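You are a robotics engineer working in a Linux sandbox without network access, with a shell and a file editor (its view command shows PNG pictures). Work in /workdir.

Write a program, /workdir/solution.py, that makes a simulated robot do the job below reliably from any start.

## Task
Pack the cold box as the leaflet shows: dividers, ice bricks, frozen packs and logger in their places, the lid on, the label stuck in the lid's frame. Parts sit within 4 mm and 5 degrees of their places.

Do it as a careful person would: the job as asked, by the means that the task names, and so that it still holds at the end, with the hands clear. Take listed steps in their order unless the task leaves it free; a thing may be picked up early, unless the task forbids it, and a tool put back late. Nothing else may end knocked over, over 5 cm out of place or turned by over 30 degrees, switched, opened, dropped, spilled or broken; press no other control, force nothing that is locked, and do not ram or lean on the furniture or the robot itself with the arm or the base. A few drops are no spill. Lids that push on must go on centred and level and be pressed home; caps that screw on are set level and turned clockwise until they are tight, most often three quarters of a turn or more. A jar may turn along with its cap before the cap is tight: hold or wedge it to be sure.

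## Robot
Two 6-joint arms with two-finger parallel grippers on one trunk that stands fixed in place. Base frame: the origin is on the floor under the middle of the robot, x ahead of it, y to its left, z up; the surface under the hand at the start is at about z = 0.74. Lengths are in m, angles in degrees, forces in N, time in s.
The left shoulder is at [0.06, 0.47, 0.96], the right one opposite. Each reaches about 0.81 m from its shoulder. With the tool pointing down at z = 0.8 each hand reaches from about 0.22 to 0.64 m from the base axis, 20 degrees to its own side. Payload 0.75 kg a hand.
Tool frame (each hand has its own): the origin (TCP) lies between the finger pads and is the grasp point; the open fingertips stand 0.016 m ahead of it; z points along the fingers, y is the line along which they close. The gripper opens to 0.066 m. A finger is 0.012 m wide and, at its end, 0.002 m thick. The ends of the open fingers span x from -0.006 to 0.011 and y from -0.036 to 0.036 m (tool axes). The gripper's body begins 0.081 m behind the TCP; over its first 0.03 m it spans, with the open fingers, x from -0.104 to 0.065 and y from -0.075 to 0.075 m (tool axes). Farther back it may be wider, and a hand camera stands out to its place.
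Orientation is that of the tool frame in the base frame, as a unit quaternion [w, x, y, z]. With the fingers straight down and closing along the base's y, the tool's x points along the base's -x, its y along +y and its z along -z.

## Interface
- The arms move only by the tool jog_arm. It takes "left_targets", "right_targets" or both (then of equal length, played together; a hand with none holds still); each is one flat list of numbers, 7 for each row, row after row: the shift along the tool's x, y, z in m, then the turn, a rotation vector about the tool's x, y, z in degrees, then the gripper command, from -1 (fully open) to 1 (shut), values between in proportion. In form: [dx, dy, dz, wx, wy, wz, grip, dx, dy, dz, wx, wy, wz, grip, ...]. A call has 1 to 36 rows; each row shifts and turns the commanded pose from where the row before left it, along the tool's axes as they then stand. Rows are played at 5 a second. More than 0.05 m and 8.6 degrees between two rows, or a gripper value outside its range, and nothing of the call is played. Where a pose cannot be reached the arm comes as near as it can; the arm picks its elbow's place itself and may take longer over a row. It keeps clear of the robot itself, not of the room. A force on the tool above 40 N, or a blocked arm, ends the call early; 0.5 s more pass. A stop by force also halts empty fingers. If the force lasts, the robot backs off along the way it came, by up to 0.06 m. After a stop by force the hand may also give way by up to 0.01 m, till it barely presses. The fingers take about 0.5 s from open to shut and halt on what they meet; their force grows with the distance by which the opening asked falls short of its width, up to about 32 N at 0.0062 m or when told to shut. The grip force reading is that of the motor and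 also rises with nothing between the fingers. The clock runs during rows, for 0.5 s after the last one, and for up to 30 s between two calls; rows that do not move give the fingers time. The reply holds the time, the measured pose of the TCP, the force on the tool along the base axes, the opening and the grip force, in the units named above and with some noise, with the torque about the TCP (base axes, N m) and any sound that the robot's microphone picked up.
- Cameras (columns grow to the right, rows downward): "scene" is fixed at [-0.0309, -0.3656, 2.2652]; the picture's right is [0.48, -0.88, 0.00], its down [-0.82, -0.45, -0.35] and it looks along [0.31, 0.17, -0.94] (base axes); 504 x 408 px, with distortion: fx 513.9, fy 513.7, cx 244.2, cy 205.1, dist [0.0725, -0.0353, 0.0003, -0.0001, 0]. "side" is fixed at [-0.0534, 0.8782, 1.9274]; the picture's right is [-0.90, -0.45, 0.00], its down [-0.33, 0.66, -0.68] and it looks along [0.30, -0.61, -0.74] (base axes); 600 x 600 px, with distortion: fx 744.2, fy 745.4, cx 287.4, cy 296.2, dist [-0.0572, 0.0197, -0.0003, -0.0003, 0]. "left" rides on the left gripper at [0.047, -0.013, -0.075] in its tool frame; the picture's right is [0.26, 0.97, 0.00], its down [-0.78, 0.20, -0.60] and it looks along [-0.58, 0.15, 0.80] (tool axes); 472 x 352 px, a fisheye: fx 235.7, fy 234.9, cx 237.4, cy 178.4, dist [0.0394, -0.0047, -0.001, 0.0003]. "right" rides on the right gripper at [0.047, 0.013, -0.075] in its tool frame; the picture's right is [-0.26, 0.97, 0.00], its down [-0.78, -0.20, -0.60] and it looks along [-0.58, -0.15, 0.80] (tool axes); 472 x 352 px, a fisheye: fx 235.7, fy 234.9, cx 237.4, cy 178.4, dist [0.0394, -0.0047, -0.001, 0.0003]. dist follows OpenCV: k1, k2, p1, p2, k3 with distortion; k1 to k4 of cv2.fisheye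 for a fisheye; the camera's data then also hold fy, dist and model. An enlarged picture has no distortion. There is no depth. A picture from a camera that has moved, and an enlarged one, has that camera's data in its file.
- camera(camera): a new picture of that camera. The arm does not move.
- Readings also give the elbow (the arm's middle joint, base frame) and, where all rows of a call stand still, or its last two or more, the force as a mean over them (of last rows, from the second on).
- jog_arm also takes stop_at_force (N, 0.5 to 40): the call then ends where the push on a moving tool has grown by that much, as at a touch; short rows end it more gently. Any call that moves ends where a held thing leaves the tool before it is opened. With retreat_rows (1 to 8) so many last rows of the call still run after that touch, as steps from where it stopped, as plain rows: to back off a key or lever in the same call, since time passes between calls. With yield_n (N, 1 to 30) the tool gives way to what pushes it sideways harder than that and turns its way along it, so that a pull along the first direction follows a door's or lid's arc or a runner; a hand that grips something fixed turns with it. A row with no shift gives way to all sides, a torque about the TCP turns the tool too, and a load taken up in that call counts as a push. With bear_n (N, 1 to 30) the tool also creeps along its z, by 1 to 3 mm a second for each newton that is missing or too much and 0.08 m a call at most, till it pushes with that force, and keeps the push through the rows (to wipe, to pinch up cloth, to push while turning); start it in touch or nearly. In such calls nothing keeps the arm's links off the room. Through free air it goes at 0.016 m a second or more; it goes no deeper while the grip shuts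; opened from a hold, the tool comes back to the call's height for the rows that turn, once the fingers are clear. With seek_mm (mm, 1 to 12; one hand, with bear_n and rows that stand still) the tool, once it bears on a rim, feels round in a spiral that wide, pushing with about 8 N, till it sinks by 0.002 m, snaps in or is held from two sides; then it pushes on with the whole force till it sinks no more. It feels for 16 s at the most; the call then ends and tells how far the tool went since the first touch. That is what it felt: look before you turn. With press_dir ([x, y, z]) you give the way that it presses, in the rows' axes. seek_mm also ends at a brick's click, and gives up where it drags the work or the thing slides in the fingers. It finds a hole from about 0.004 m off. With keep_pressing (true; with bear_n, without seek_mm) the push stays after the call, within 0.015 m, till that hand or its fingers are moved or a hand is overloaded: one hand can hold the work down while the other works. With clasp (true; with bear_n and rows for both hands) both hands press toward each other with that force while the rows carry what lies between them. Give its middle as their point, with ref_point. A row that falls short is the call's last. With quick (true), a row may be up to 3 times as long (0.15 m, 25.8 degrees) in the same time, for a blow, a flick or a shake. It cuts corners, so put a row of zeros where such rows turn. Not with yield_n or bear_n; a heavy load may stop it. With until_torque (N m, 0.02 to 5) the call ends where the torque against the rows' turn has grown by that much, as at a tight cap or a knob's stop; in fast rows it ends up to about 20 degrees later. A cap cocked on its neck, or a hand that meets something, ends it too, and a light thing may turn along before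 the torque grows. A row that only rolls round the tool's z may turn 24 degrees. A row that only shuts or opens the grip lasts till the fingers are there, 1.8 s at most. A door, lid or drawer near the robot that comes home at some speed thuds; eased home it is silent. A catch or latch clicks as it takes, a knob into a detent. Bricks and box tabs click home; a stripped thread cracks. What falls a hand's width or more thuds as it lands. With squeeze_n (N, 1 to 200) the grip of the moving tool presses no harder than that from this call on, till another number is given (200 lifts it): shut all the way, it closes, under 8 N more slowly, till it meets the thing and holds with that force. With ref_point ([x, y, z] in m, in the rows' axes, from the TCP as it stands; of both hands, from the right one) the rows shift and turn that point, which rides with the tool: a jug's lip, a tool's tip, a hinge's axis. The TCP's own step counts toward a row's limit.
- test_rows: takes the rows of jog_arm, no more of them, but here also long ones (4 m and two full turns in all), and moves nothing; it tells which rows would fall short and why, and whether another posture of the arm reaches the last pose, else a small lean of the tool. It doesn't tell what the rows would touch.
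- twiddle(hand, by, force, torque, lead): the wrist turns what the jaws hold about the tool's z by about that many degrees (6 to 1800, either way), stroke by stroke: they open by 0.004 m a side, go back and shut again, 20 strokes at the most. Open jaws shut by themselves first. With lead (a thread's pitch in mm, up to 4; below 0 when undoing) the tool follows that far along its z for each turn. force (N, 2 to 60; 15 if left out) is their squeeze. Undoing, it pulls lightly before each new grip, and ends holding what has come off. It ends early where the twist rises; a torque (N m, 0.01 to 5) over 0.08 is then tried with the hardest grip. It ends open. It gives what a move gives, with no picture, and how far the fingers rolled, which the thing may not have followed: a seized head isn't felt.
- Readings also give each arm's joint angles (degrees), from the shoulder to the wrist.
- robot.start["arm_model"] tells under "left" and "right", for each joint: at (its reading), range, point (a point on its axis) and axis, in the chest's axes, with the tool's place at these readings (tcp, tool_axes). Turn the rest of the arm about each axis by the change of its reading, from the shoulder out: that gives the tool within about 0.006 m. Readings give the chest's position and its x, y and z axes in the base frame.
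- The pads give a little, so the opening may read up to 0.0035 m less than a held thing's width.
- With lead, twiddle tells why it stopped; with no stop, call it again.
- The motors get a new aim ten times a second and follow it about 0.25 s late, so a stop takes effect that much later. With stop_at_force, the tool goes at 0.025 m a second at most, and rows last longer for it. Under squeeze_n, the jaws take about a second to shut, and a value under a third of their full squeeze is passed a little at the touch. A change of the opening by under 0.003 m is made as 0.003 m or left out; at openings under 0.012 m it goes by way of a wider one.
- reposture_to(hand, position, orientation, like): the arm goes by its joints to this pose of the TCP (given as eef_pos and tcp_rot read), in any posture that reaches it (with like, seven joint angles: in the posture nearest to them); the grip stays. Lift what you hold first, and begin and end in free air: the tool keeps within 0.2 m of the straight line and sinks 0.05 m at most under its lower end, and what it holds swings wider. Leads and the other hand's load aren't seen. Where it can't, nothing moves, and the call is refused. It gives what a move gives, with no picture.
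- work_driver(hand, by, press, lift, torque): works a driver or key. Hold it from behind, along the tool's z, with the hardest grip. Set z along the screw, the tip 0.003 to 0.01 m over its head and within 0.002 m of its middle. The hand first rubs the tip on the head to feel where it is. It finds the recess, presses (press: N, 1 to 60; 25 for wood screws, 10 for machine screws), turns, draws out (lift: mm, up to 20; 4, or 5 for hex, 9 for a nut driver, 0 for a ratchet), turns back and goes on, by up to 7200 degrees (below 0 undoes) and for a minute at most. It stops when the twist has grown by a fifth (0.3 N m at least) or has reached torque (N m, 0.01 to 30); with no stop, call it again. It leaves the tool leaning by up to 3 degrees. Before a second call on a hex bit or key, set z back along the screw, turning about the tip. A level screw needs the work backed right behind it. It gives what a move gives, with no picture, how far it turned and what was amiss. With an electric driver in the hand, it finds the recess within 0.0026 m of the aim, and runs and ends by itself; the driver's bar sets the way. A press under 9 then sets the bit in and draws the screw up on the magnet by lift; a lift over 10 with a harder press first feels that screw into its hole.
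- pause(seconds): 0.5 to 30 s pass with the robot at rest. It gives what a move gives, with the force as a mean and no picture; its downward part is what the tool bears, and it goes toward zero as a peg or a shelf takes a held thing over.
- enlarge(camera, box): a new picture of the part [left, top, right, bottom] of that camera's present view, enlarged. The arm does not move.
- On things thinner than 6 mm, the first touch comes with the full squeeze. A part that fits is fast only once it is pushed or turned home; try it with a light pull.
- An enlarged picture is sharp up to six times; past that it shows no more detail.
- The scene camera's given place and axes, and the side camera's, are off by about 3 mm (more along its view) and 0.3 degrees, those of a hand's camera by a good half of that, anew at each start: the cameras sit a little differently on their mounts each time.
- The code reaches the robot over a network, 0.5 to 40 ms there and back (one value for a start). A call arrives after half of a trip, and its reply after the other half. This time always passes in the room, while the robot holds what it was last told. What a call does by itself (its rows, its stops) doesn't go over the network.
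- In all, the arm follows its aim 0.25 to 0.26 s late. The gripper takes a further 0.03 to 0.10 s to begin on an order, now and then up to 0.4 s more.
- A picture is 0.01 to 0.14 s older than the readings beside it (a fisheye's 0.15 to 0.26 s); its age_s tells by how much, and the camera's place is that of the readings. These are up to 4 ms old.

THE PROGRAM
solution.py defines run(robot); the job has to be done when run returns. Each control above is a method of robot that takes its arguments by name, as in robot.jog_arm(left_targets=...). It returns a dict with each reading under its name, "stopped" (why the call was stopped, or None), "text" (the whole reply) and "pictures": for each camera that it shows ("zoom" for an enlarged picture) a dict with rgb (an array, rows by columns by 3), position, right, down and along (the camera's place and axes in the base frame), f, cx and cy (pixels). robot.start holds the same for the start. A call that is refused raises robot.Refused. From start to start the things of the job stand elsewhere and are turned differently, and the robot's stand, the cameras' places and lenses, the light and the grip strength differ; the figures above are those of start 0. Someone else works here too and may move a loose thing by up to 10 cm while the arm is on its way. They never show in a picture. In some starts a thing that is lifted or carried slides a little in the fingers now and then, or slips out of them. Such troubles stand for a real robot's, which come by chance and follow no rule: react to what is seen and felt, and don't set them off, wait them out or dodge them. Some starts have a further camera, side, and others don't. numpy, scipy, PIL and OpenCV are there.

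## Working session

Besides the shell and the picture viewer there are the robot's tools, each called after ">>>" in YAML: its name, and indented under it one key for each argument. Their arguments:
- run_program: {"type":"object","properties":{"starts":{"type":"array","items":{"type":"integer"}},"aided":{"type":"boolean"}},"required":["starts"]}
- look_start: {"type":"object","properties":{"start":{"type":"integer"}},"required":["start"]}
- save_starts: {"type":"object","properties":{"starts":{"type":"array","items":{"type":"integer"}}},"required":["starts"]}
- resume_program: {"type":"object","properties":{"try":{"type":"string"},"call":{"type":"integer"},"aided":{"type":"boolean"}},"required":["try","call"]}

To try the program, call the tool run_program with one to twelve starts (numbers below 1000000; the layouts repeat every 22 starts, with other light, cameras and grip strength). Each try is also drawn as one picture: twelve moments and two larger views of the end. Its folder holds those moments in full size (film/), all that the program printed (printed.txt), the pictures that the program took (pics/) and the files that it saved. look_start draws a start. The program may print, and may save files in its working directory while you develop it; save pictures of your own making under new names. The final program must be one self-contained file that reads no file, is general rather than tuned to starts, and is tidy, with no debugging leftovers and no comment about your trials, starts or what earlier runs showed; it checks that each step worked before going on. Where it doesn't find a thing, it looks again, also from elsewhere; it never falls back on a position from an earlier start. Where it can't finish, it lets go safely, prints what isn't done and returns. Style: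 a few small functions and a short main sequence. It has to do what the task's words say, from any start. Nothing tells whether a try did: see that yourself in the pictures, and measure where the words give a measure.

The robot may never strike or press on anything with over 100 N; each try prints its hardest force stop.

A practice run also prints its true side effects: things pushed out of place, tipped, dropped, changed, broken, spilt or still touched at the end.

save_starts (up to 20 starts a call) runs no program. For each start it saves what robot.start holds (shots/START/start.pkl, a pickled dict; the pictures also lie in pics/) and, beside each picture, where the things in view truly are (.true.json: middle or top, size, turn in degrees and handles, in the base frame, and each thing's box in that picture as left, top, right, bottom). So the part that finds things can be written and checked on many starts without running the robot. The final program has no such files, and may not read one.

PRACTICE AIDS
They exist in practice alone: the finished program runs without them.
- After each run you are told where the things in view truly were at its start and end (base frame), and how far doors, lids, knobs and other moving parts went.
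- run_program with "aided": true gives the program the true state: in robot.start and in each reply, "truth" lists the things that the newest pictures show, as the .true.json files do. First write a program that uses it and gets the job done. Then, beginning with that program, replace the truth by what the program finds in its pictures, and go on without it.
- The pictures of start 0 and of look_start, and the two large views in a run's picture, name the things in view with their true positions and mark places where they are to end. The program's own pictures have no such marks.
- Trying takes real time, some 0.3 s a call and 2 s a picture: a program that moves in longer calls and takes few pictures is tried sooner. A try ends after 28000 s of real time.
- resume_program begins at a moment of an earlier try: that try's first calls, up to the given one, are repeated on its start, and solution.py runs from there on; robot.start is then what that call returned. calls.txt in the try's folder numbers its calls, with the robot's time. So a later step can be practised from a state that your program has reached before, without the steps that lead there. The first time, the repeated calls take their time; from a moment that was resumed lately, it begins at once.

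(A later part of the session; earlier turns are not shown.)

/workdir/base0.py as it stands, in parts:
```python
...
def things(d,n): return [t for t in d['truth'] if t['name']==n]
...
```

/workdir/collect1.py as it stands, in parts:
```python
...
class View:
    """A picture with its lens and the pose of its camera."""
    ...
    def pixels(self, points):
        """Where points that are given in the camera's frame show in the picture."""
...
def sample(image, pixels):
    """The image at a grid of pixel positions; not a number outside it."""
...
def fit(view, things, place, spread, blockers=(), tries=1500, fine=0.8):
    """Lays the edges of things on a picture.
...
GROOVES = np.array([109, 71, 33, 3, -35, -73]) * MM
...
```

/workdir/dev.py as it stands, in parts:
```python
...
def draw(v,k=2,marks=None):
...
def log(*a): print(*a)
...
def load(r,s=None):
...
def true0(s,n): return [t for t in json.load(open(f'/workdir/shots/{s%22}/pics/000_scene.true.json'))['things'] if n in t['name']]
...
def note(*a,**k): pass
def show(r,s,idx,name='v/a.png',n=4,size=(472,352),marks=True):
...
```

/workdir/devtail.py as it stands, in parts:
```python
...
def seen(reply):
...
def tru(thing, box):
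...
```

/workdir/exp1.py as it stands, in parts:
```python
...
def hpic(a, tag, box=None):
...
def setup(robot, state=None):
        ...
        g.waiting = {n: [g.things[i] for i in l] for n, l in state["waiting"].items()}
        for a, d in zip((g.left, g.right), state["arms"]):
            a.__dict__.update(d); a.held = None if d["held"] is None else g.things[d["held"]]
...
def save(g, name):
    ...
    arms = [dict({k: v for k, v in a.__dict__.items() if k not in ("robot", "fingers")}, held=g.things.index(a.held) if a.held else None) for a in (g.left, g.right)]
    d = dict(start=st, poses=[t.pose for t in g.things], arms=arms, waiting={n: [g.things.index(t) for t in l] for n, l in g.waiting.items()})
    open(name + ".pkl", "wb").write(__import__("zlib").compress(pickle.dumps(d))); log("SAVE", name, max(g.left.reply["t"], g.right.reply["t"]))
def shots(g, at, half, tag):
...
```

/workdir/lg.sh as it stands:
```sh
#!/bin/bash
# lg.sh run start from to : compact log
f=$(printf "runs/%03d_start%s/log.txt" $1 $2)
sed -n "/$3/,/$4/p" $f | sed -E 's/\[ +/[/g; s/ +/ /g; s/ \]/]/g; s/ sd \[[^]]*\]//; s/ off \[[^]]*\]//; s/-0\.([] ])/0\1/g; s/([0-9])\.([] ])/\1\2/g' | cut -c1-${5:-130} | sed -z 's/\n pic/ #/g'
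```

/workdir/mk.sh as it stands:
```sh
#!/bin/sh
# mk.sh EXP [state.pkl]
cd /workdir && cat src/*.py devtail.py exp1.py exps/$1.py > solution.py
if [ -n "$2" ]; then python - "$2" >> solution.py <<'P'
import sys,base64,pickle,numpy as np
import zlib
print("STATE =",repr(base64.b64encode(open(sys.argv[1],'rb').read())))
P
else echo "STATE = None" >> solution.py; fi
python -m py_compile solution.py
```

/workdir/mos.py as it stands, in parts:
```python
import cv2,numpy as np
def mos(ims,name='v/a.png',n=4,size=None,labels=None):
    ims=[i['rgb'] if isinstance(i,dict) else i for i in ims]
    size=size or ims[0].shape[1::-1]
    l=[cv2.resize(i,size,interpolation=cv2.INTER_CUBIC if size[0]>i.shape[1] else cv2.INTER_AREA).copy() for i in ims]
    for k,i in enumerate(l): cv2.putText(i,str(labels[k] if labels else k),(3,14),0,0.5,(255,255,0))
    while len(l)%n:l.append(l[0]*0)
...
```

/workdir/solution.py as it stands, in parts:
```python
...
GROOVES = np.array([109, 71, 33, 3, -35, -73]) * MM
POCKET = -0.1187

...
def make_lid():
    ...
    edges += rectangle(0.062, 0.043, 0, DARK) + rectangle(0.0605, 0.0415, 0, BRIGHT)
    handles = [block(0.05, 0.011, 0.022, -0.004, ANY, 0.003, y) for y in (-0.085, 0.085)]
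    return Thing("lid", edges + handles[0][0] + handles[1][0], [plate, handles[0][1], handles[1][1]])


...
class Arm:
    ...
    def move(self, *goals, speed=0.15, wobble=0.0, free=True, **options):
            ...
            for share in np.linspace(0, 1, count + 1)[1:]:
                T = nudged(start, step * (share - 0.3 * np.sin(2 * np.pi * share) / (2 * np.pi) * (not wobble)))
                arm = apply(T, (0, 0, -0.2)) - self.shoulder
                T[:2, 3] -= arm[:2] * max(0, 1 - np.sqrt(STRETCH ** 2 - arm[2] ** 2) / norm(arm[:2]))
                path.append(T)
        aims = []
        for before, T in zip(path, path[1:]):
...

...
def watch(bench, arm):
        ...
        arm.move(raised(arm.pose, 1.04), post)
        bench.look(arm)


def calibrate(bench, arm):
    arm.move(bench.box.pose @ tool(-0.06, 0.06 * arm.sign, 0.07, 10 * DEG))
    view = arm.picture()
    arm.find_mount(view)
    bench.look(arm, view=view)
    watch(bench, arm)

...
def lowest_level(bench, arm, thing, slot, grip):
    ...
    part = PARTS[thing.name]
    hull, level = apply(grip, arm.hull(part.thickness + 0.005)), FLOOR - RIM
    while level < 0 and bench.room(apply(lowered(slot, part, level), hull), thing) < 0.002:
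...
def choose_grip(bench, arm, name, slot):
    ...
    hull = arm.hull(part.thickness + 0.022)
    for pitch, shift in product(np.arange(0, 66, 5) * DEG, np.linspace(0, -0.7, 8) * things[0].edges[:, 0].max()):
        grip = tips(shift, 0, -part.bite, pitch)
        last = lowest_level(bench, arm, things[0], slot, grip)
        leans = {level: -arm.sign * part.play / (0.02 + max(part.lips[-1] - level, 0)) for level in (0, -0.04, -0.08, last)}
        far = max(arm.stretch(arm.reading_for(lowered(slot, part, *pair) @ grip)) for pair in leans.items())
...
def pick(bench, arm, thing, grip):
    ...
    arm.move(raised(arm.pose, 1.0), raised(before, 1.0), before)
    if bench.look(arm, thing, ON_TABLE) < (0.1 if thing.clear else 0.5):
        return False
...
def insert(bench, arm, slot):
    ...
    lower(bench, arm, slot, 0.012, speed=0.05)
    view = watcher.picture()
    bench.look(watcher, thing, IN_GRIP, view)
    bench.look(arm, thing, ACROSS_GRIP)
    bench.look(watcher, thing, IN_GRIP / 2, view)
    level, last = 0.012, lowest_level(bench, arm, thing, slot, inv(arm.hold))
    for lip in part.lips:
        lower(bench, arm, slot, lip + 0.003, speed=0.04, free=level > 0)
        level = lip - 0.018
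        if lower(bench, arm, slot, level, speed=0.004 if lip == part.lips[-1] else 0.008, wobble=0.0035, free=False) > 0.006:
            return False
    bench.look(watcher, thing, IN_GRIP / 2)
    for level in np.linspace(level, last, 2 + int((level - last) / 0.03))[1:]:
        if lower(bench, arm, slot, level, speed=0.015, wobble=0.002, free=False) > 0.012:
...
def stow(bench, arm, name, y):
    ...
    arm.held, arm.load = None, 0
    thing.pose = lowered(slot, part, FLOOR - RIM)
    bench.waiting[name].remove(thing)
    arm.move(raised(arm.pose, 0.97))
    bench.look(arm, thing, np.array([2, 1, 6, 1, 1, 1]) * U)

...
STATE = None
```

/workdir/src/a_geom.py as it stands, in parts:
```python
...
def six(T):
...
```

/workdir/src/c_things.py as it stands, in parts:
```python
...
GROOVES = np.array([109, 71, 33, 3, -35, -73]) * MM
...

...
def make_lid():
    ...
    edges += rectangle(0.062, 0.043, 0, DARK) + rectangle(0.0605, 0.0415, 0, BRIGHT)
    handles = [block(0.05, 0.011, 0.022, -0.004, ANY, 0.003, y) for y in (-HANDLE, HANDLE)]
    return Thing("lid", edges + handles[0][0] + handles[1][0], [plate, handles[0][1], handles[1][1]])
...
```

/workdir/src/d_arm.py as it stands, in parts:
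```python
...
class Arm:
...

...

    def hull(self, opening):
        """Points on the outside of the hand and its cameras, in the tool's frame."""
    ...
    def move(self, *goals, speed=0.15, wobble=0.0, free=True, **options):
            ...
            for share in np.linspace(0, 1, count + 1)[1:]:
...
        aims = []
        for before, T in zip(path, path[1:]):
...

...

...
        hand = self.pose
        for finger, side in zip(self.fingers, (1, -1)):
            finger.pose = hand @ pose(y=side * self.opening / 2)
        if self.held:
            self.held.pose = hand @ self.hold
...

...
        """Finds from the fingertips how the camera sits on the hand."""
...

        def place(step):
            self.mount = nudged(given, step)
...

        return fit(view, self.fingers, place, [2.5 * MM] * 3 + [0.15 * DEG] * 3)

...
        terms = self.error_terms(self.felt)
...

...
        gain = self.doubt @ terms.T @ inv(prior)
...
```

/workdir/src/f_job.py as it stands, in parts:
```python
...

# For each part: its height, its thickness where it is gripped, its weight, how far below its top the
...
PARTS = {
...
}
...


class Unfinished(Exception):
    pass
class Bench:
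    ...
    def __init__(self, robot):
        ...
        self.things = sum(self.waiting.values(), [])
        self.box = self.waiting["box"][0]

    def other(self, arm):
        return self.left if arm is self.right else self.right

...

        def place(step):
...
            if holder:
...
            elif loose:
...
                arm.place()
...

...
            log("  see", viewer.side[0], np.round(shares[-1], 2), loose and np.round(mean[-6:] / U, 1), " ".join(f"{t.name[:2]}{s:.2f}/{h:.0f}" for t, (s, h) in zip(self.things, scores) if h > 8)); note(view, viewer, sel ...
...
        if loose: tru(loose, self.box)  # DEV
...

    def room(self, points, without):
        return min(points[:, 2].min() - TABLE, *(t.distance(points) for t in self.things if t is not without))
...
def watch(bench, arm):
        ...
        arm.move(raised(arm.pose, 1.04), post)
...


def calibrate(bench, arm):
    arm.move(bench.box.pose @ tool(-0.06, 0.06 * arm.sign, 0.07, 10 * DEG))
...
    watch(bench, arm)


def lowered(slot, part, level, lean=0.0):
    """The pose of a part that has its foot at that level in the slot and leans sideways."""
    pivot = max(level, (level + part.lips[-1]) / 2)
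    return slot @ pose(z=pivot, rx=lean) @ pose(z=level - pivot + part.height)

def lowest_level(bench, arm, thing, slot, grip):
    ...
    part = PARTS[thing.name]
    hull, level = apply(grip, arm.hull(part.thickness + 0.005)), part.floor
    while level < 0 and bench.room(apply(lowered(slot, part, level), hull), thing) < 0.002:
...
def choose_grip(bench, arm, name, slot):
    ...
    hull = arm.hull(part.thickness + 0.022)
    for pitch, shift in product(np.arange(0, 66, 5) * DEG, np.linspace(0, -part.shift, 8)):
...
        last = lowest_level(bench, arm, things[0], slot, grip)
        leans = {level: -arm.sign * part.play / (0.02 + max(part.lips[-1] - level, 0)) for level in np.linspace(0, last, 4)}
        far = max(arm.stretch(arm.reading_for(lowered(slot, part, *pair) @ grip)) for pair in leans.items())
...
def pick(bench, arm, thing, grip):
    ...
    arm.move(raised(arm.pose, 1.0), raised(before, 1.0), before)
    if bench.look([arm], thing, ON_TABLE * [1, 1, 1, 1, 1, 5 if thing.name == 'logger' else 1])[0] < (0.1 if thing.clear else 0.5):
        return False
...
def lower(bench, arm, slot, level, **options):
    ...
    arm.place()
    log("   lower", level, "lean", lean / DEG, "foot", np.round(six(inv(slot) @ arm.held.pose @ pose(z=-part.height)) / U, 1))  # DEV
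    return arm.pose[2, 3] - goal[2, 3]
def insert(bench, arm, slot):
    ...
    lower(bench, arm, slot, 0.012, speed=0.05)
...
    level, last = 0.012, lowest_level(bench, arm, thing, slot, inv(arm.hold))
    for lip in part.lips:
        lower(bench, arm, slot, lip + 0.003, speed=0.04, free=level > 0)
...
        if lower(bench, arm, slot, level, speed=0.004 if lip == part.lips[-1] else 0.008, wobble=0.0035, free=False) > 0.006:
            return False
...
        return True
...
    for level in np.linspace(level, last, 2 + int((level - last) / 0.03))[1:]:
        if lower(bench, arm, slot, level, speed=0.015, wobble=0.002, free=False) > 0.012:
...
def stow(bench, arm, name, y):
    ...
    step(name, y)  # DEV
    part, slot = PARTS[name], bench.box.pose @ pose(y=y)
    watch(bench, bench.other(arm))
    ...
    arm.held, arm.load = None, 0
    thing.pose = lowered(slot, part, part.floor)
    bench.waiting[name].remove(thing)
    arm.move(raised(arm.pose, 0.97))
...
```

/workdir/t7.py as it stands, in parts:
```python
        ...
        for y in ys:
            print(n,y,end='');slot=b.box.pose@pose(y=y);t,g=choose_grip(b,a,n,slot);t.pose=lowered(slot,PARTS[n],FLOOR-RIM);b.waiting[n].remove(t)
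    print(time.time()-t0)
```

```bash
cd /workdir && python - <<'E'
import re
p='src/d_arm.py';s=open(p).read()
a=s.index("    def picture(self");
s=s[:a]+'''    def picture(self):
        return View(seen(self.robot.camera(camera=self.side))["pictures"][self.side])

    def place(self):
        """Puts what rides on the hand where the hand is; gives the camera's pose."""
        hand = self.pose
        for finger, side in zip(self.fingers, (1, -1)):
            finger.pose = hand @ pose(y=side * self.opening / 2)
        if self.held:
            self.held.pose = hand @ self.hold
        return hand @ self.mount

    def find_mount(self):
        """Finds from the fingertips how the camera sits on the hand."""
        given, view = self.mount, self.picture()

        def place(step):
            self.mount = nudged(given, step)
            view.pose = self.place()

        return fit(view, self.fingers, place, [2.5 * MM] * 3 + [0.15 * DEG] * 3)

    def prior(self):
        """The covariance of the hand's true pose before a look."""
        terms = self.error_terms(self.felt)
        return terms @ self.doubt @ terms.T + np.diag(np.repeat([1.2 * MM, 0.3 * DEG], 3) ** 2)

    def learn(self, covariance):
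        """Takes what a look has found into the arm's error model."""
        terms, prior = self.error_terms(self.felt), self.prior()
        gain = self.doubt @ terms.T @ inv(prior)
        log("  loc", self.side[0], np.round(self.local / U, 1), "sd", np.round(np.sqrt(np.diag(covariance)) / U, 1), "off", np.round(self.offset(self.felt) / U, 1))  # DEV
        self.error = self.error + gain @ self.local
        self.doubt = self.doubt - gain @ (prior - covariance) @ gain.T
        self.local = self.local - terms @ gain @ self.local
'''
s=s.replace('''                T = nudged(start, step * (share - 0.3 * np.sin(2 * np.pi * share) / (2 * np.pi) * (not wobble)))
                arm = apply(T, (0, 0, -0.2)) - self.shoulder
                T[:2, 3] -= arm[:2] * max(0, 1 - np.sqrt(STRETCH ** 2 - arm[2] ** 2) / norm(arm[:2]))
                path.append(T)
''','''                path.append(self.within_reach(nudged(start, step * (share - 0.3 * np.sin(2 * np.pi * share) / (2 * np.pi) * (not wobble)))))
''')
s=s.replace('''    def hull(self''','''    def within_reach(self, T):
        """The pose, shifted so that the arm is neither stretched out nor has its elbow leaning back into the room."""
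        x, y, z = apply(T, (0, 0, -0.2)) - self.shoulder
        nearest = np.sqrt(max(0.3 ** 2 - (z - 0.3) ** 2, 0)) - 0.06
        if np.hypot(x, y) < nearest:
            return pose(x=np.sqrt(nearest ** 2 - y ** 2) - x) @ T
        return pose(*np.array([x, y]) * min(0, np.sqrt(STRETCH ** 2 - z ** 2) / np.hypot(x, y) - 1)) @ T

    def hull(self''')
open(p,'w').write(s)

p='src/f_job.py';s=open(p).read()
a=s.index("    def look(self");b=s.index("    def room(self")
s=s[:a]+'''    def look(self, arms, loose=None, slack=np.zeros(6)):
        """Finds the hands and one loose thing in the hands' pictures; gives the share of that thing's edges found in each."""
        holder = next((arm for arm in arms if loose and arm.held is loose), None)
        was = holder.hold if holder else loose and loose.pose
        doubt = block_diag(*[arm.prior() for arm in arms], np.diag(slack ** 2 + 1e-12))
        mean, shares = np.zeros(len(doubt)), []

        def place(step):
            *hands, shift = (mean + step).reshape(-1, 6)
            if holder:
                holder.hold = was @ pose(*shift)
            elif loose:
                loose.pose = was @ pose(*shift)
            for arm, local in zip(arms, hands):
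                arm.local = local
                arm.place()
            view.pose = viewer.place()

        for viewer in arms:
            view = viewer.picture()
            step, doubt, scores = fit(view, self.things, place, np.linalg.cholesky(doubt), [f for arm in arms for f in arm.fingers])
            mean = mean + step
            shares.append(scores[self.things.index(loose or self.box)][0])
            log("  see", viewer.side[0], np.round(shares[-1], 2), loose and np.round(mean[-6:] / U, 1), " ".join(f"{t.name[:2]}{s:.2f}/{h:.0f}" for t, (s, h) in zip(self.things, scores) if h > 8)); note(view, viewer, self.things)  # DEV
        for i, arm in enumerate(arms):
            arm.learn(doubt[6 * i:6 * i + 6, 6 * i:6 * i + 6])
        if loose: tru(loose, self.box)  # DEV
        return shares

'''+s[b:]
a=s.index("# For each part");b=s.index("class Unfinished")
s=s[:a]+'''# For each part: its height, its thickness where it is gripped, its weight, how far below its top the
# fingertips take it, how far off its middle they may do so, its sideways play in its place and, as levels
# below the rim, where its foot may catch and where it comes to rest.
Part = namedtuple("Part", "height thickness weight bite shift play lips floor")
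PARTS = {
    "divider": Part(0.110, 0.004, 0.2, 0.018, 0.058, 0.0003, [0], FLOOR - RIM),
    "brick": Part(0.122, 0.022, 3.7, 0.021, 0.050, 0.0035, [0, -0.032], FLOOR - RIM),
    "pack": Part(0.128, 0.026, 2.0, 0.026, 0.030, 0.003, [0, -0.032], FLOOR - RIM),
    "logger": Part(0.085, 0.018, 0.5, 0.015, 0.012, 0.002, [-0.060], -0.1025),
    "lid": Part(0.028, 0.022, 0.5, -0.006, 0.040, 0.0003, [0], -0.010),
}
ON_TABLE, IN_GRIP, IN_SLOT = np.array([(2, 2, 1, 0.7, 0.3, 1), (5, 0.7, 5, 0.5, 5, 0.7), (2, 1, 8, 1, 1, 1)]) * np.repeat([MM, DEG], 3)


'''+s[b:]
s=s.replace("        bench.look(arm)\n","        bench.look([arm])\n")
s=s.replace('''    view = arm.picture()
    arm.find_mount(view)
    bench.look(arm, view=view)
''','''    arm.find_mount()
    bench.look([arm])
''')
s=s.replace("arm.hull(part.thickness + 0.005)), FLOOR - RIM","arm.hull(part.thickness + 0.005)), part.floor")
s=s.replace('''np.linspace(0, -0.7, 8) * things[0].edges[:, 0].max()):
        grip = tips(shift, 0, -part.bite, pitch)''','''np.linspace(0, -part.shift, 8)):
        grip = tips(shift, HANDLE * arm.sign * (name == "lid"), -part.bite, pitch)''')
s=s.replace("for level in (0, -0.04, -0.08, last)}","for level in np.linspace(0, last, 4)}")
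s=s.replace("if bench.look(arm, thing, ON_TABLE) <","if bench.look([arm], thing, ON_TABLE * [1, 1, 1, 1, 1, 5 if thing.name == 'logger' else 1])[0] <")
s=s.replace('''    view = watcher.picture()
    bench.look(watcher, thing, IN_GRIP, view)
    bench.look(arm, thing, ACROSS_GRIP)
    bench.look(watcher, thing, IN_GRIP / 2, view)
''','''    bench.look([watcher, arm], thing, IN_GRIP * [1, 1, 1, 4 if thing.name == "lid" else 1, 1, 1])
''')
s=s.replace("        level = lip - 0.018\n","        level = max(lip - 0.018, part.floor)\n")
s=s.replace("    bench.look(watcher, thing, IN_GRIP / 2)\n    for level","    if level < last + 0.004:\n        return True\n    bench.look([watcher, arm], thing, IN_GRIP / 2)\n    for level")
s=s.replace("lowered(slot, part, FLOOR - RIM)","lowered(slot, part, part.floor)")
s=s.replace("bench.look(arm, thing, np.array([2, 1, 6, 1, 1, 1]) * U)","bench.look([bench.other(arm), arm], thing, IN_SLOT)")
open(p,'w').write(s)
p='src/c_things.py';s=open(p).read()
s=s.replace("POCKET = -0.1187","POCKET, HANDLE = -0.1187, 0.085").replace("for y in (-0.085, 0.085)]","for y in (-HANDLE, HANDLE)]")
open(p,'w').write(s)
E
cat > t9.py <<'E'
# offline: joint fit on logged (watcher, own) pairs, weak priors; est - true
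from t8 import *
import dev
def edge_hits2(view, pixels, normals, contrast, reach):
    offsets = np.arange(-reach - 2, reach + 3)
    line = pixels[:, None] + offsets[:, None] * normals[:, None]
    along = normals[:, None, ::-1] * [1.5, -1.5]
    light=np.exp(view.log)
    profile = np.mean([sample(light, line + k * along) for k in (-1, 0, 1)], 0)
    slope = profile[:, 2:] - profile[:, :-2]
    slope = np.array([slope[:, :-2], slope[:, 1:-1], slope[:, 2:]]) * 2 / (profile[:, 3:-1] + profile[:, 1:-3])
    signed = np.einsum("knmc,nc->knm", slope, contrast[:, :3])
    before, at, after = np.nan_to_num(np.maximum(signed, 0) + contrast[:, 3:] * norm(slope, axis=3))
    strength = np.where((at > before) & (at >= after), at ** 2 / (at ** 2 + 0.06 ** 2), 0)
    offset = offsets[2:-2] + np.clip((after - before) / np.maximum(4 * at - 2 * before - 2 * after, 1e-6), -0.5, 0.5)
    best = np.argsort(-strength, 1)[:, :4]
    return np.take_along_axis(offset, best, 1), np.take_along_axis(strength, best, 1)
if sys.argv[1]=='lin': dev.edge_hits=edge_hits2
H=dict(divider=0.055, brick=0.061, pack=0.064, logger=0.0425)
for s in (0,3,5):
    z=load(15,s);out={};mounts={}
    for p in z:
        if p['cam']!='scene' and p['cam'] not in mounts:
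            v=View(p);M=inv(p['felt'])@v.pose
            def place(u): v.pose=p['hand']@nudged(M,u)
            u=fit(v,fingers_of(p),place,[2.5*MM]*3+[0.15*DEG]*3)[0];mounts[p['cam']]=nudged(M,u);print(' mount',np.round(u/U,2))
    for i in range(len(z)-2):
        w,o=z[i],z[i+1]
        if w['cam']=='scene' or w['cam']==o['cam'] or not np.array_equal(w['rgb'],z[i+2]['rgb']): continue
        ts=scene_of(w);held=max(ts[2:],key=lambda t:t.pose[2,3]);hold=inv(o['hand'])@scene_of(o)[ts.index(held)].pose
        off=apply(inv(hold),(0,0,0))[1];hold=hold@pose(y=off)
        mean=np.zeros(18);C=np.diag((np.r_[[2,2,2,.4,.4,.4]*2,[5,.7,5,.5,5,.7]]*np.tile(U,3))**2)
        for k,p in enumerate((w,o)):
            v=View(p)
            def place(u):
                a,b,c=(mean+u).reshape(3,6);hs=nudged(w['hand'],a),nudged(o['hand'],b);held.pose=hs[1]@hold@pose(*c);v.pose=hs[k]@mounts[p['cam']]
            u,C,sc=fit(v,ts,place,np.linalg.cholesky(C),fingers_of(w)+fingers_of(o));mean=mean+u
        at=apply(pose(0.411,-0.014,RIM)@inv(ts[0].pose)@held.pose,(0,0,-H[held.name]))
        t=min([t for t in (w['truth'] or [])+(o['truth'] or []) if held.name in t['name']],key=lambda t:norm(at-t['centre']))
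        out.setdefault(held.name,[]).append((at-t['centre'])/MM)
    for n,e in out.items(): print(s,n,np.round(np.mean(e,0),1),np.round(np.std(e,0),1),np.round(np.array(e)[:,1],1))
E
python t9.py log > /tmp/a.txt & python t9.py lin > /tmp/b.txt; wait; cat /tmp/a.txt; echo; cat /tmp/b.txt; python -c "
from dev import *
print(true0(0,'box'))"
```

```text
 mount [ 0.1   1.72 -0.79 -0.01 -0.   -0.  ]
 mount [-0.66 -1.32 -1.49  0.02 -0.01 -0.01]
0 divider [-0.1  1.9  1.1] [0.7 0.8 0.6] [0.8 1.1 1.5 2.  2.9 2.9]
0 brick [1.5 4.4 6. ] [0.4 1.8 6. ] [5.3 5.8 6.2 3.7 1.2]
0 pack [-0.7 -2.2 -0.6] [0.5 0.3 0.8] [-2.7 -2.2 -1.9 -2.1]
0 logger [1.3 0.9 3.2] [0. 0. 0.] [0.9]
 mount [ 0.16  0.41  0.37  0.    0.   -0.01]
 mount [-1.3   2.19  2.02 -0.02 -0.   -0.01]
3 divider [1.  0.8 0.8] [0.8 1.  0.6] [ 0.1 -0.6  0.4  1.   1.6  2.5]
3 brick [0.1 0.7 1.1] [0.4 1.3 0. ] [ 2.5 -0.  -0.5]
3 pack [-2.2 -1.6 -1.1] [0.5 1.1 0.5] [-0.7 -0.4 -2.  -3.3]
 mount [ 0.05  1.28 -1.83 -0.01 -0.    0.  ]
 mount [-0.45  0.51  0.39 -0.01 -0.    0.01]
5 divider [1.5 0.7 1.8] [0.6 0.6 0.4] [ 0.9  0.8  1.   1.6  0.5 -0.4]
5 brick [0.9 0.6 0.2] [0.1 0.8 0.7] [0.1 0.  1.7]
5 pack [-1.6 -2.1 -1.1] [1.1 0.7 0.9] [-2.3 -2.  -2.9 -1. ]
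5 logger [1.1 0.6 0. ] [0. 0. 0.] [0.6]

 mount [ 0.21  1.65 -1.27 -0.01 -0.   -0.  ]
 mount [-0.57 -1.3  -2.03  0.02 -0.01 -0.01]
0 divider [0.2 2.  1.5] [0.9 0.8 0.6] [0.9 1.2 1.8 2.3 3.  3. ]
0 brick [1.5 3.9 6.4] [0.4 1.7 6. ] [4.8 4.9 5.3 3.7 0.6]
0 pack [-0.4 -2.4 -0.1] [0.7 0.4 0.9] [-2.6 -2.2 -2.9 -1.9]
0 logger [1.5 0.5 3.1] [0. 0. 0.] [0.5]
 mount [ 0.3   0.3  -0.3   0.    0.   -0.01]
 mount [-1.21  2.23  1.56 -0.02 -0.   -0.01]
3 divider [1.3 1.1 1.4] [0.7 1.  0.3] [ 0.6 -0.5  0.5  1.2  1.9  2.6]
3 brick [0.3 0.9 1.8] [0.4 0.8 0.2] [2.  0.2 0.5]
3 pack [-1.8 -1.5 -0.6] [0.5 1.1 0.7] [-0.6 -0.3 -2.7 -2.6]
 mount [ 0.13  1.22 -2.23 -0.01 -0.01 -0.  ]
 mount [-0.42  0.52  0.02 -0.01 -0.    0.01]
5 divider [1.4 0.9 2. ] [0.5 0.6 0.5] [ 1.   0.9  1.2  1.7  0.7 -0.3]
5 brick [1.  0.2 1.4] [0.2 0.5 0.6] [-0.3 -0.   0.9]
5 pack [-1.3 -1.9 -1. ] [1.1 0.6 1. ] [-2.3 -1.9 -2.6 -0.9]
5 logger [ 1.9 -0.3 -0.5] [0. 0. 0.] [-0.3]
[{'name': 'cold box lid', 'centre': [0.655, -0.019, 0.765], 'size': [0.318, 0.2, 0.05], 'yaw': -86.0, 'tilt': 0, 'foot_top_z': [0.74, 0.79], 'box': [197, 105, 308, 194]}]
```

```bash
cd /workdir && python -c "
from dev import *
for s in (0,3,5):
  z=load(15,s);last=None
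  for i,p in enumerate(z):
    d=[t for t in p.get('truth') or [] if 'divider' in t['name'] and abs(t['centre'][2]-0.818)<0.002]
    if d:
        y=[round((t['centre'][1]-GROOVES[np.argmin(abs(t['centre'][1]+0.014-GROOVES))])*1000) for t in d];x=[round(t['centre'][0]*1000) for t in d]
        m=(round(np.mean(x)),round(np.mean(y)))
        if m!=last: print((i,)+m,end=' ')
        last=m
  print()
z=load(15,0);p=z[50]
im=draw(p['rgb'],3,p['marks']);cv2.imwrite('v/a.png',im[:700,200:,::-1])
"
```

```text
(16, 410, -15) (22, 410, -16) (28, 411, -16) (33, 410, -16) (34, 411, -16) (52, 410, -15) (56, 410, -14) (60, 410, -16) (66, 410, -14) (97, 410, -13) (103, 410, -14) 
(16, 411, -15) (18, 412, -15) (21, 411, -16) (22, 410, -16) (28, 410, -17) (52, 410, -15) (58, 411, -15) (70, 411, -14) (71, 411, -15) (76, 411, -14) (88, 410, -14) 
(16, 410, -16) (21, 410, -15) (22, 410, -16) (28, 409, -15) (33, 409, -14) (34, 410, -15) (39, 409, -14) (58, 410, -14) 
```

View /workdir/v/a.png

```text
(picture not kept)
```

```bash
cd /workdir && python - <<'E'
p='src/f_job.py';s=open(p).read()
s=s.replace('''        self.box = self.waiting["box"][0]
''','''        self.box = self.waiting["box"][0]
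        self.packed = {self.box: np.eye(4)}
''')
s=s.replace('''        was = holder.hold if holder else loose and loose.pose
        doubt = block_diag(*[arm.prior() for arm in arms], np.diag(slack ** 2 + 1e-12))''','''        was, stood = holder.hold if holder else loose and loose.pose, self.box.pose
        doubt = block_diag(*[arm.prior() for arm in arms], np.diag(np.r_[IN_BRACKETS, slack] ** 2 + 1e-12))''')
s=s.replace('''            *hands, shift = (mean + step).reshape(-1, 6)
''','''            *hands, drift, shift = (mean + step).reshape(-1, 6)
            for thing, inside in self.packed.items():
                thing.pose = stood @ pose(*drift) @ inside
''')
s=s.replace('''ON_TABLE, IN_GRIP, IN_SLOT = np.array([(2, 2, 1, 0.7, 0.3, 1), (5, 0.7, 5, 0.5, 5, 0.7), (2, 1, 8, 1, 1, 1)]) * np.repeat([MM, DEG], 3)''',
'''
# How far a thing may be from where it is thought to be: along x, y and z, and round them.
IN_BRACKETS, ON_TABLE, IN_GRIP, IN_SLOT = np.repeat([MM, DEG], 3) * [
    (0.6, 0.6, 0, 0, 0, 0.15), (2, 2, 1, 0.7, 0.3, 1), (5, 0.7, 5, 0.5, 5, 0.7), (2, 1.5, 8, 1, 1, 1)]''')
s=s.replace('''loose and np.round(mean[-6:] / U, 1), " ".join''','''loose and np.round(mean[-6:] / U, 1), "box", np.round(six(self.box.pose) / U, 1)[[0, 1, 5]], " ".join''')
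s=s.replace('''def lowered(slot, part, level, lean=0.0):''','''def lowered(bench, slot, part, level, lean=0.0):''').replace("return slot @ pose(z=pivot","return bench.box.pose @ slot @ pose(z=pivot")
s=s.replace("lowered(slot, part,","lowered(bench, slot, part,").replace("six(inv(slot) @ arm.held.pose","six(inv(bench.box.pose @ slot) @ arm.held.pose")
s=s.replace("PARTS[name], bench.box.pose @ pose(y=y)","PARTS[name], pose(y=y)")
s+='''    bench.packed[thing], thing.weight = slot @ pose(z=part.floor + part.height), float(part.play < MM)
'''
open(p,'w').write(s)
p='exp1.py';s=open(p).read()
s=s.replace('''        for a, d in zip((g.left''','''        for i, T, w in state.get("packed", []): g.packed[g.things[i]] = T; g.things[i].weight = w
        for a, d in zip((g.left''').replace("arms=arms,","arms=arms, packed=[(g.things.index(t), T, t.weight) for t, T in g.packed.items()],")
open(p,'w').write(s)
E
sed -i 's/lowered(slot,PARTS\[n\],FLOOR-RIM)/lowered(b,slot,PARTS[n],PARTS[n].floor)/; s/slot=b.box.pose@pose(y=y)/slot=pose(y=y)/' t7.py
cat > exps/lab2.py <<'E'
def flat(x, z, phi): return tips(x, 0, z, (90 - phi) * DEG, 0, -np.pi / 2)
def main(robot):
    g = setup(robot, STATE); L, R = g.left, g.right
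    lid = g.things[1]; lab = g.things[-1]
    if g.waiting["lid"]:
        stow(g, L if lid.pose[1, 3] > 0 else R, "lid", 0)
        shots(g, (0.41, 0, 0.92), 0.2, "lid")
        watch(g, L); watch(g, R); save(g, "lid")
    step("label")
    R.asked = 0.03
    R.move(raised(lab.pose @ flat(-0.08, 0.05, 45), 1.03), lab.pose @ flat(-0.08, 0.05, 45)); g.look([R], lab, ON_TABLE); log(R.reply["right_joint angles"]); shots(g, lab.pose[:3, 3] - (0.08, 0, 0), 0.15, "pre")
    R.asked = 0.02
    R.move(lab.pose @ flat(-0.07, 0.012, 35), speed=0.05); g.look([R], lab, ON_TABLE); shots(g, lab.pose[:3, 3] - (0.08, 0, 0), 0.15, "pre2")
    R.move(lab.pose @ flat(-0.065, 0.0, 35), lab.pose @ flat(-0.043, 0.0, 35), speed=0.03); g.look([R], lab, ON_TABLE); shots(g, lab.pose[:3, 3] - (0.06, 0, 0), 0.1, "at")
    R.grip(0); hpic(R, "grip"); shots(g, lab.pose[:3, 3] - (0.06, 0, 0), 0.1, "grip")
    for x, z, phi in ((-0.043, 0.01, 30), (-0.04, 0.03, 20), (-0.035, 0.06, 10), (-0.03, 0.12, 10), (-0.03, 0.18, 10)):
        R.move(lab.pose @ flat(x, z, phi), speed=0.03, free=False); log(R.reply["text"][:100]); hpic(R, "lift"); shots(g, lab.pose[:3, 3] + (-0.03, 0, z * 0.7), 0.12, "lift")
    save(g, "s3")
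E
./mk.sh lab2 runs/015_start0/logger.pkl; tail -2 runs/015_start0/calls.txt | cut -c1-100; tail -1 runs/015_start5/calls.txt | cut -c1-100
```

```text
337 789.0 s jog_arm
338 789.0 s camera
320 747.8 s camera
```

>>> resume_program:
  try: "015_start0"
  call: 338
  aided: true

```text
start 0: the program ran to its end; ended at 849 s after 56 calls; force stops 0; side effects: cb label is still touched; picture: runs/016_start0/film.png
truly, at the start (base frame, m): card divider middle [0.36, -0.284, 0.799], turned -84.0 degrees; card divider middle [0.364, -0.324, 0.799], turned -84.0 degrees; card divider middle [0.368, -0.364, 0.799], turned -84.0 degrees; card divider middle [0.373, -0.403, 0.799], turned -84.0 degrees; card divider middle [0.377, -0.443, 0.799], turned -84.0 degrees; card divider middle [0.381, -0.483, 0.799], turned -84.0 degrees; ice brick middle [0.571, 0.321, 0.805], turned -86.0 degrees; ice brick middle [0.575, 0.263, 0.805], turned -86.0 degrees; ice brick middle [0.579, 0.205, 0.805], turned -86.0 degrees; frozen portion pack middle [0.345, 0.434, 0.808], turned -69.0 degrees; frozen portion pack middle [0.364, 0.373, 0.808], turned -69.0 degrees; frozen portion pack middle [0.383, 0.311, 0.808], turned -69.0 degrees; frozen portion pack middle [0.402, 0.25, 0.808], turned -69.0 degrees; temperature logger middle [0.597, -0.278, 0.782], turned -83.0 degrees; cold box lid middle [0.655, -0.019, 0.765], turned -86.0 degrees; shipping label middle [0.566, -0.388, 0.815], turned -84.0 degrees
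truly, at the end (base frame, m): card divider middle [0.411, 0.095, 0.818], turned -90.0 degrees; card divider middle [0.409, 0.057, 0.818], turned -90.0 degrees; card divider middle [0.41, 0.019, 0.818], turned -90.0 degrees; card divider middle [0.409, -0.087, 0.818], turned -90.0 degrees; card divider middle [0.41, -0.049, 0.818], turned -90.0 degrees; card divider middle [0.41, -0.011, 0.818], turned -90.0 degrees; ice brick middle [0.412, -0.102, 0.824], turned -91.0 degrees; ice brick middle [0.41, 0.111, 0.824], turned -90.0 degrees; ice brick middle [0.408, 0.003, 0.824], turned -90.0 degrees; frozen portion pack middle [0.411, 0.078, 0.827], turned -85.0 degrees; frozen portion pack middle [0.412, 0.04, 0.827], turned -87.0 degrees; frozen portion pack middle [0.412, -0.029, 0.827], turned -87.0 degrees; frozen portion pack middle [0.411, -0.066, 0.827], turned -87.0 degrees; temperature logger middle [0.41, -0.133, 0.845], turned -92.0 degrees; cold box lid middle [0.411, -0.015, 0.92], turned -90.0 degrees; shipping label middle [0.571, -0.391, 0.971], turned -85.0 degrees
```

```bash
cd /workdir && ./lg.sh 16 0 "## lid" "zzz" 170 | grep -v "cold box lid" | sed -E "s/'name': 'shipping label', //; s/'size': \[[^]]*\], //" | cut -c1-150
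```

```text
## lid 0
 plan 0.0 1 [40 0 -0.01 0.442 0.581 0.005]
 mv r 794.5 [0.613 -0.105 0.844] miss [-1.5 2.3 -2.6 0 0.3 0.4] F [3.2 2.1 4.1] 0.0657
 see r 0.89 [0.7 0.6 0 -0.3 0.3 0.1] box [404.3 -17.3 0] li0.89/281 # 0
 loc r [-0.2 -0.4 0.2 0.1 -0.3 0]
 TRUE [0.655, -0.019, 0.765] -86.0 0 [0.74, 0.79] est-true [0.6 2.7 0] rot [-0.3 0.3 3.8]
 mv r 796.4 [0.624 -0.105 0.814] miss [-0.6 1.5 -1.9 0 0.3 0.1] F [-14 -11.1 2.4] 0.0437
 mv r 798.1 [0.646 -0.103 0.788] miss [-0.8 1.9 -1.6 0 0.7 0] F [-17.5 -12.3 3.5] 0.0437
 grip r 0.0232 32.2
 in hand [-0.283 0 1.067 0 -0.303 0]
 mv r 801.6 [0.648 -0.102 0.852] miss [0.4 0.8 -6.2 -0.4 1.1 -0.2] F [1.5 0.8 -7.2] 0.0232
 mv r 805.8 [0.396 -0.104 0.978] miss [-0.4 -0.5 0 -0.3 -0.5 0.2] F [7.2 10.5 -1.2] 0.0232
 lower 0.025 lean 0.0 foot [-0.3 -0.7 24.6 -0.3 -0.5 0.2]
 mv r 807.1 [0.396 -0.103 0.967] miss [0.3 0.1 2.3 -0.2 -0.6 -0.2] F [0 1 3.3] 0.0232
 lower 0.012 lean 0.0 foot [1 0 14.2 -0.2 -0.6 -0.2]
 see l 0.83 [-1.4 0.2 -1.1 0.3 -0.1 -0.3] box [404.3 -17 0] bo0.74/94 li0.83/372 pa0.69/20 la1.00/28 # 1
 see r 0.85 [-2.6 0.7 0.6 0 -0.2 -0.2] box [404.1 -17.1 0] li0.85/134 la0.80/40 # 2
 loc l [0.4 -0.3 0.6 -0.1 -0.1 0]
 loc r [0.4 0.3 -1.4 0.2 0.2 -0.3]
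 TRUE [0.41, -0.017, 0.941] -90.0 1 [0.914, 0.967] est-true [-0.8 3.1 2.5] rot [0 -0.3 -0.7]
 mv r 809.2 [0.398 -0.104 0.956] miss [-0.7 -0.1 1.4 0.2 -0.2 -0.1] F [0.6 2.5 3.2] 0.0232
 lower 0.003 lean 0.0 foot [-0.5 0.1 4.8 0.2 -0.2 -0.1]
 mv r 814.9 [0.398 -0.101 0.945] miss [-0.8 2.9 2.9 0.4 -0.5 0.2] F [-0.7 0.8 2.3] 0.0232
 lower -0.01 lean 0.0 foot [-0.7 3.2 -6.4 0.4 -0.5 0.2]
 in hand [-2.888 0.694 1.64 -0.004 -0.511 -0.24]
 grip r 0.0279 0.1
 mv r 817.4 [0.399 -0.103 0.97] miss [0.5 -0.5 0 0 -0.2 -0.4] F [0.2 -1 -6.1] 0.0282
 see l 0.84 [-0.7 0.3 2.5 0.1 0.3 -0.2] box [404.1 -17 0.1] bo0.96/52 li0.84/389 la1.00/60 # 3
 see r 0.85 [-0.3 0.2 3 -0.1 0.5 -0.3] box [404.1 -17.1 0.1] li0.85/196 la0.98/113 # 4
 loc l [0.8 -0.3 0.2 -0.3 -0.1 0]
 loc r [-1.5 -1.2 -1 0.1 0.3 -0.2]
 TRUE [0.411, -0.015, 0.92] -90.0 0 [0.895, 0.945] est-true [-0.3 1.3 3] rot [-0.1 0.5 -0.3] # 5 # 6
 T {'centre': [0.566, -0.388, 0.815], 'yaw': -84.0, 'tilt': 0, 'foot_top_z': [0.814, 0.816]}
 mv r 823.4 [0.404 -0.289 1.075] miss [-0.8 -2 0.5 0.9 0.4 0.2] F [-8.5 0.4 -1.8] 0.066
 see r 0.96 None box [404.5 -17.4 0.2] bo0.96/48 li0.79/367 # 7
 loc r [-1.4 1.3 -2.5 -0.4 0.2 0]
SAVE lid 823.4
## label
 mv r 829.0 [0.47 -0.39 0.881] miss [2.8 4.6 4.8 1.4 -0.7 0] F [0.8 -0.4 1] 0.0301
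 see r 0.62 [-0.1 0.8 2.1 0.8 0.4 1.6] box [404.4 -17.4 0.1] bo0.95/21 li0.94/93 la0.62/66 # 8
 loc r [0.7 -0.3 -1.1 0.8 0 -0.2]
 TRUE [0.566, -0.388, 0.815] -84.0 0 [0.814, 0.816] est-true [-1.7 2.3 2.1] rot [0.8 0.4 7.1]
[12.3, 4.6, 0.0, 136.4, -146.5, 5.9, 67.6] # 9 # 10
 T {'centre': [0.566, -0.388, 0.815], 'yaw': -84.0, 'tilt': 0, 'foot_top_z': [0.814, 0.816]}
 mv r 831.3 [0.477 -0.394 0.838] miss [0.9 1.8 -0.5 0.4 0.4 -0.2] F [2 0.2 4.4] 0.0201
 see r 0.98 [0.9 -2.2 -1 -0.8 -0.5 -1.2] box [404.4 -17.5 0.1] la0.98/103 # 11
 loc r [-2.1 1.1 -1.4 -0.3 1 0.3]
 TRUE [0.566, -0.388, 0.815] -84.0 0 [0.814, 0.816] est-true [-0.5 0.3 1.1] rot [0.1 -0.2 5.9] # 12 # 13
 T {'centre': [0.566, -0.388, 0.815], 'yaw': -84.0, 'tilt': 0, 'foot_top_z': [0.814, 0.816]}
 mv r 834.2 [0.503 -0.392 0.824] miss [-0.9 1.4 -0.9 0 0.2 0.2] F [-7 -2.1 4.2] 0.0201
 see r 0.98 [1 -0.4 -0.3 0.3 -0.2 -0.3] box [404.4 -17.5 0.1] la0.98/93 # 14
 loc r [-0.7 0.1 0.4 -0.1 0.3 0.1]
 TRUE [0.566, -0.388, 0.815] -84.0 0 [0.814, 0.816] est-true [0.5 0 0.8] rot [0.3 -0.4 5.6] # 15 # 16
 T {'centre': [0.566, -0.388, 0.815], 'yaw': -84.0, 'tilt': 0, 'foot_top_z': [0.814, 0.816]}
 grip r 0.0 31.9 # 18 # 19
 T {'centre': [0.569, -0.387, 0.825], 'yaw': -85.0, 'tilt': 0, 'foot_top_z': [0.815, 0.835]}
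 mv r 837.4 [0.505 -0.392 0.835] miss [1.3 1.2 1.8 0 -0.1 0.1] F [3.9 1 4.7] 0.0
t: 837.4
left_eef_pos: [0.4106, 0.2576, 1.0738]
left_tcp_rot: [0.312, 0.654, 0.626, -0.288]
left_con # 21 # 22
 T {'centre': [0.567, -0.388, 0.824], 'yaw': -85.0, 'tilt': 0, 'foot_top_z': [0.815, 0.834]}
 mv r 839.1 [0.506 -0.395 0.851] miss [0.5 -1.9 -0.2 -0.1 0.3 0] F [2.6 0.7 4.8] 0.0
t: 839.1
left_eef_pos: [0.4106, 0.2576, 1.0738]
left_tcp_rot: [0.312, 0.654, 0.626, -0.288]
left_con # 24 # 25
 T {'centre': [0.568, -0.391, 0.833], 'yaw': -85.0, 'tilt': 19, 'foot_top_z': [0.815, 0.85]}
 mv r 841.4 [0.511 -0.394 0.879] miss [1.9 -1.4 1 -0.2 0.2 -0.2] F [2.2 -0.7 4.3] 0.0
t: 841.4
left_eef_pos: [0.4106, 0.2576, 1.0737]
left_tcp_rot: [0.312, 0.654, 0.626, -0.288]
left_con # 27 # 28
 T {'centre': [0.571, -0.391, 0.86], 'yaw': -85.0, 'tilt': 25, 'foot_top_z': [0.839, 0.88]}
 mv r 844.9 [0.515 -0.393 0.936] miss [0.5 -0.3 -1.9 -0.3 0.4 0.3] F [3.2 0.6 -6.8] 0.0
t: 844.9
left_eef_pos: [0.4106, 0.2576, 1.0737]
left_tcp_rot: [0.312, 0.654, 0.626, -0.288]
left_con # 30 # 31
 T {'centre': [0.574, -0.389, 0.915], 'yaw': -85.0, 'tilt': 26, 'foot_top_z': [0.894, 0.936]}
 mv r 848.6 [0.513 -0.394 0.993] miss [-0.9 -1.2 -4.8 -0.4 0.7 -0.1] F [-1.5 -1.1 -8.3] 0.0
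t: 848.6
left_eef_pos: [0.4106, 0.2576, 1.0737]
left_tcp_rot: [0.312, 0.654, 0.626, -0.288]
left_con # 33 # 34
 T {'centre': [0.571, -0.391, 0.971], 'yaw': -85.0, 'tilt': 26, 'foot_top_z': [0.95, 0.992]}
SAVE s3 848.6
```

```bash
cd /workdir && python -c "
from dev import *
show(16,0,[11,14,16,17,19,25,32,34,33],n=3,size=(500,400))"
```

```text
(no output)
```

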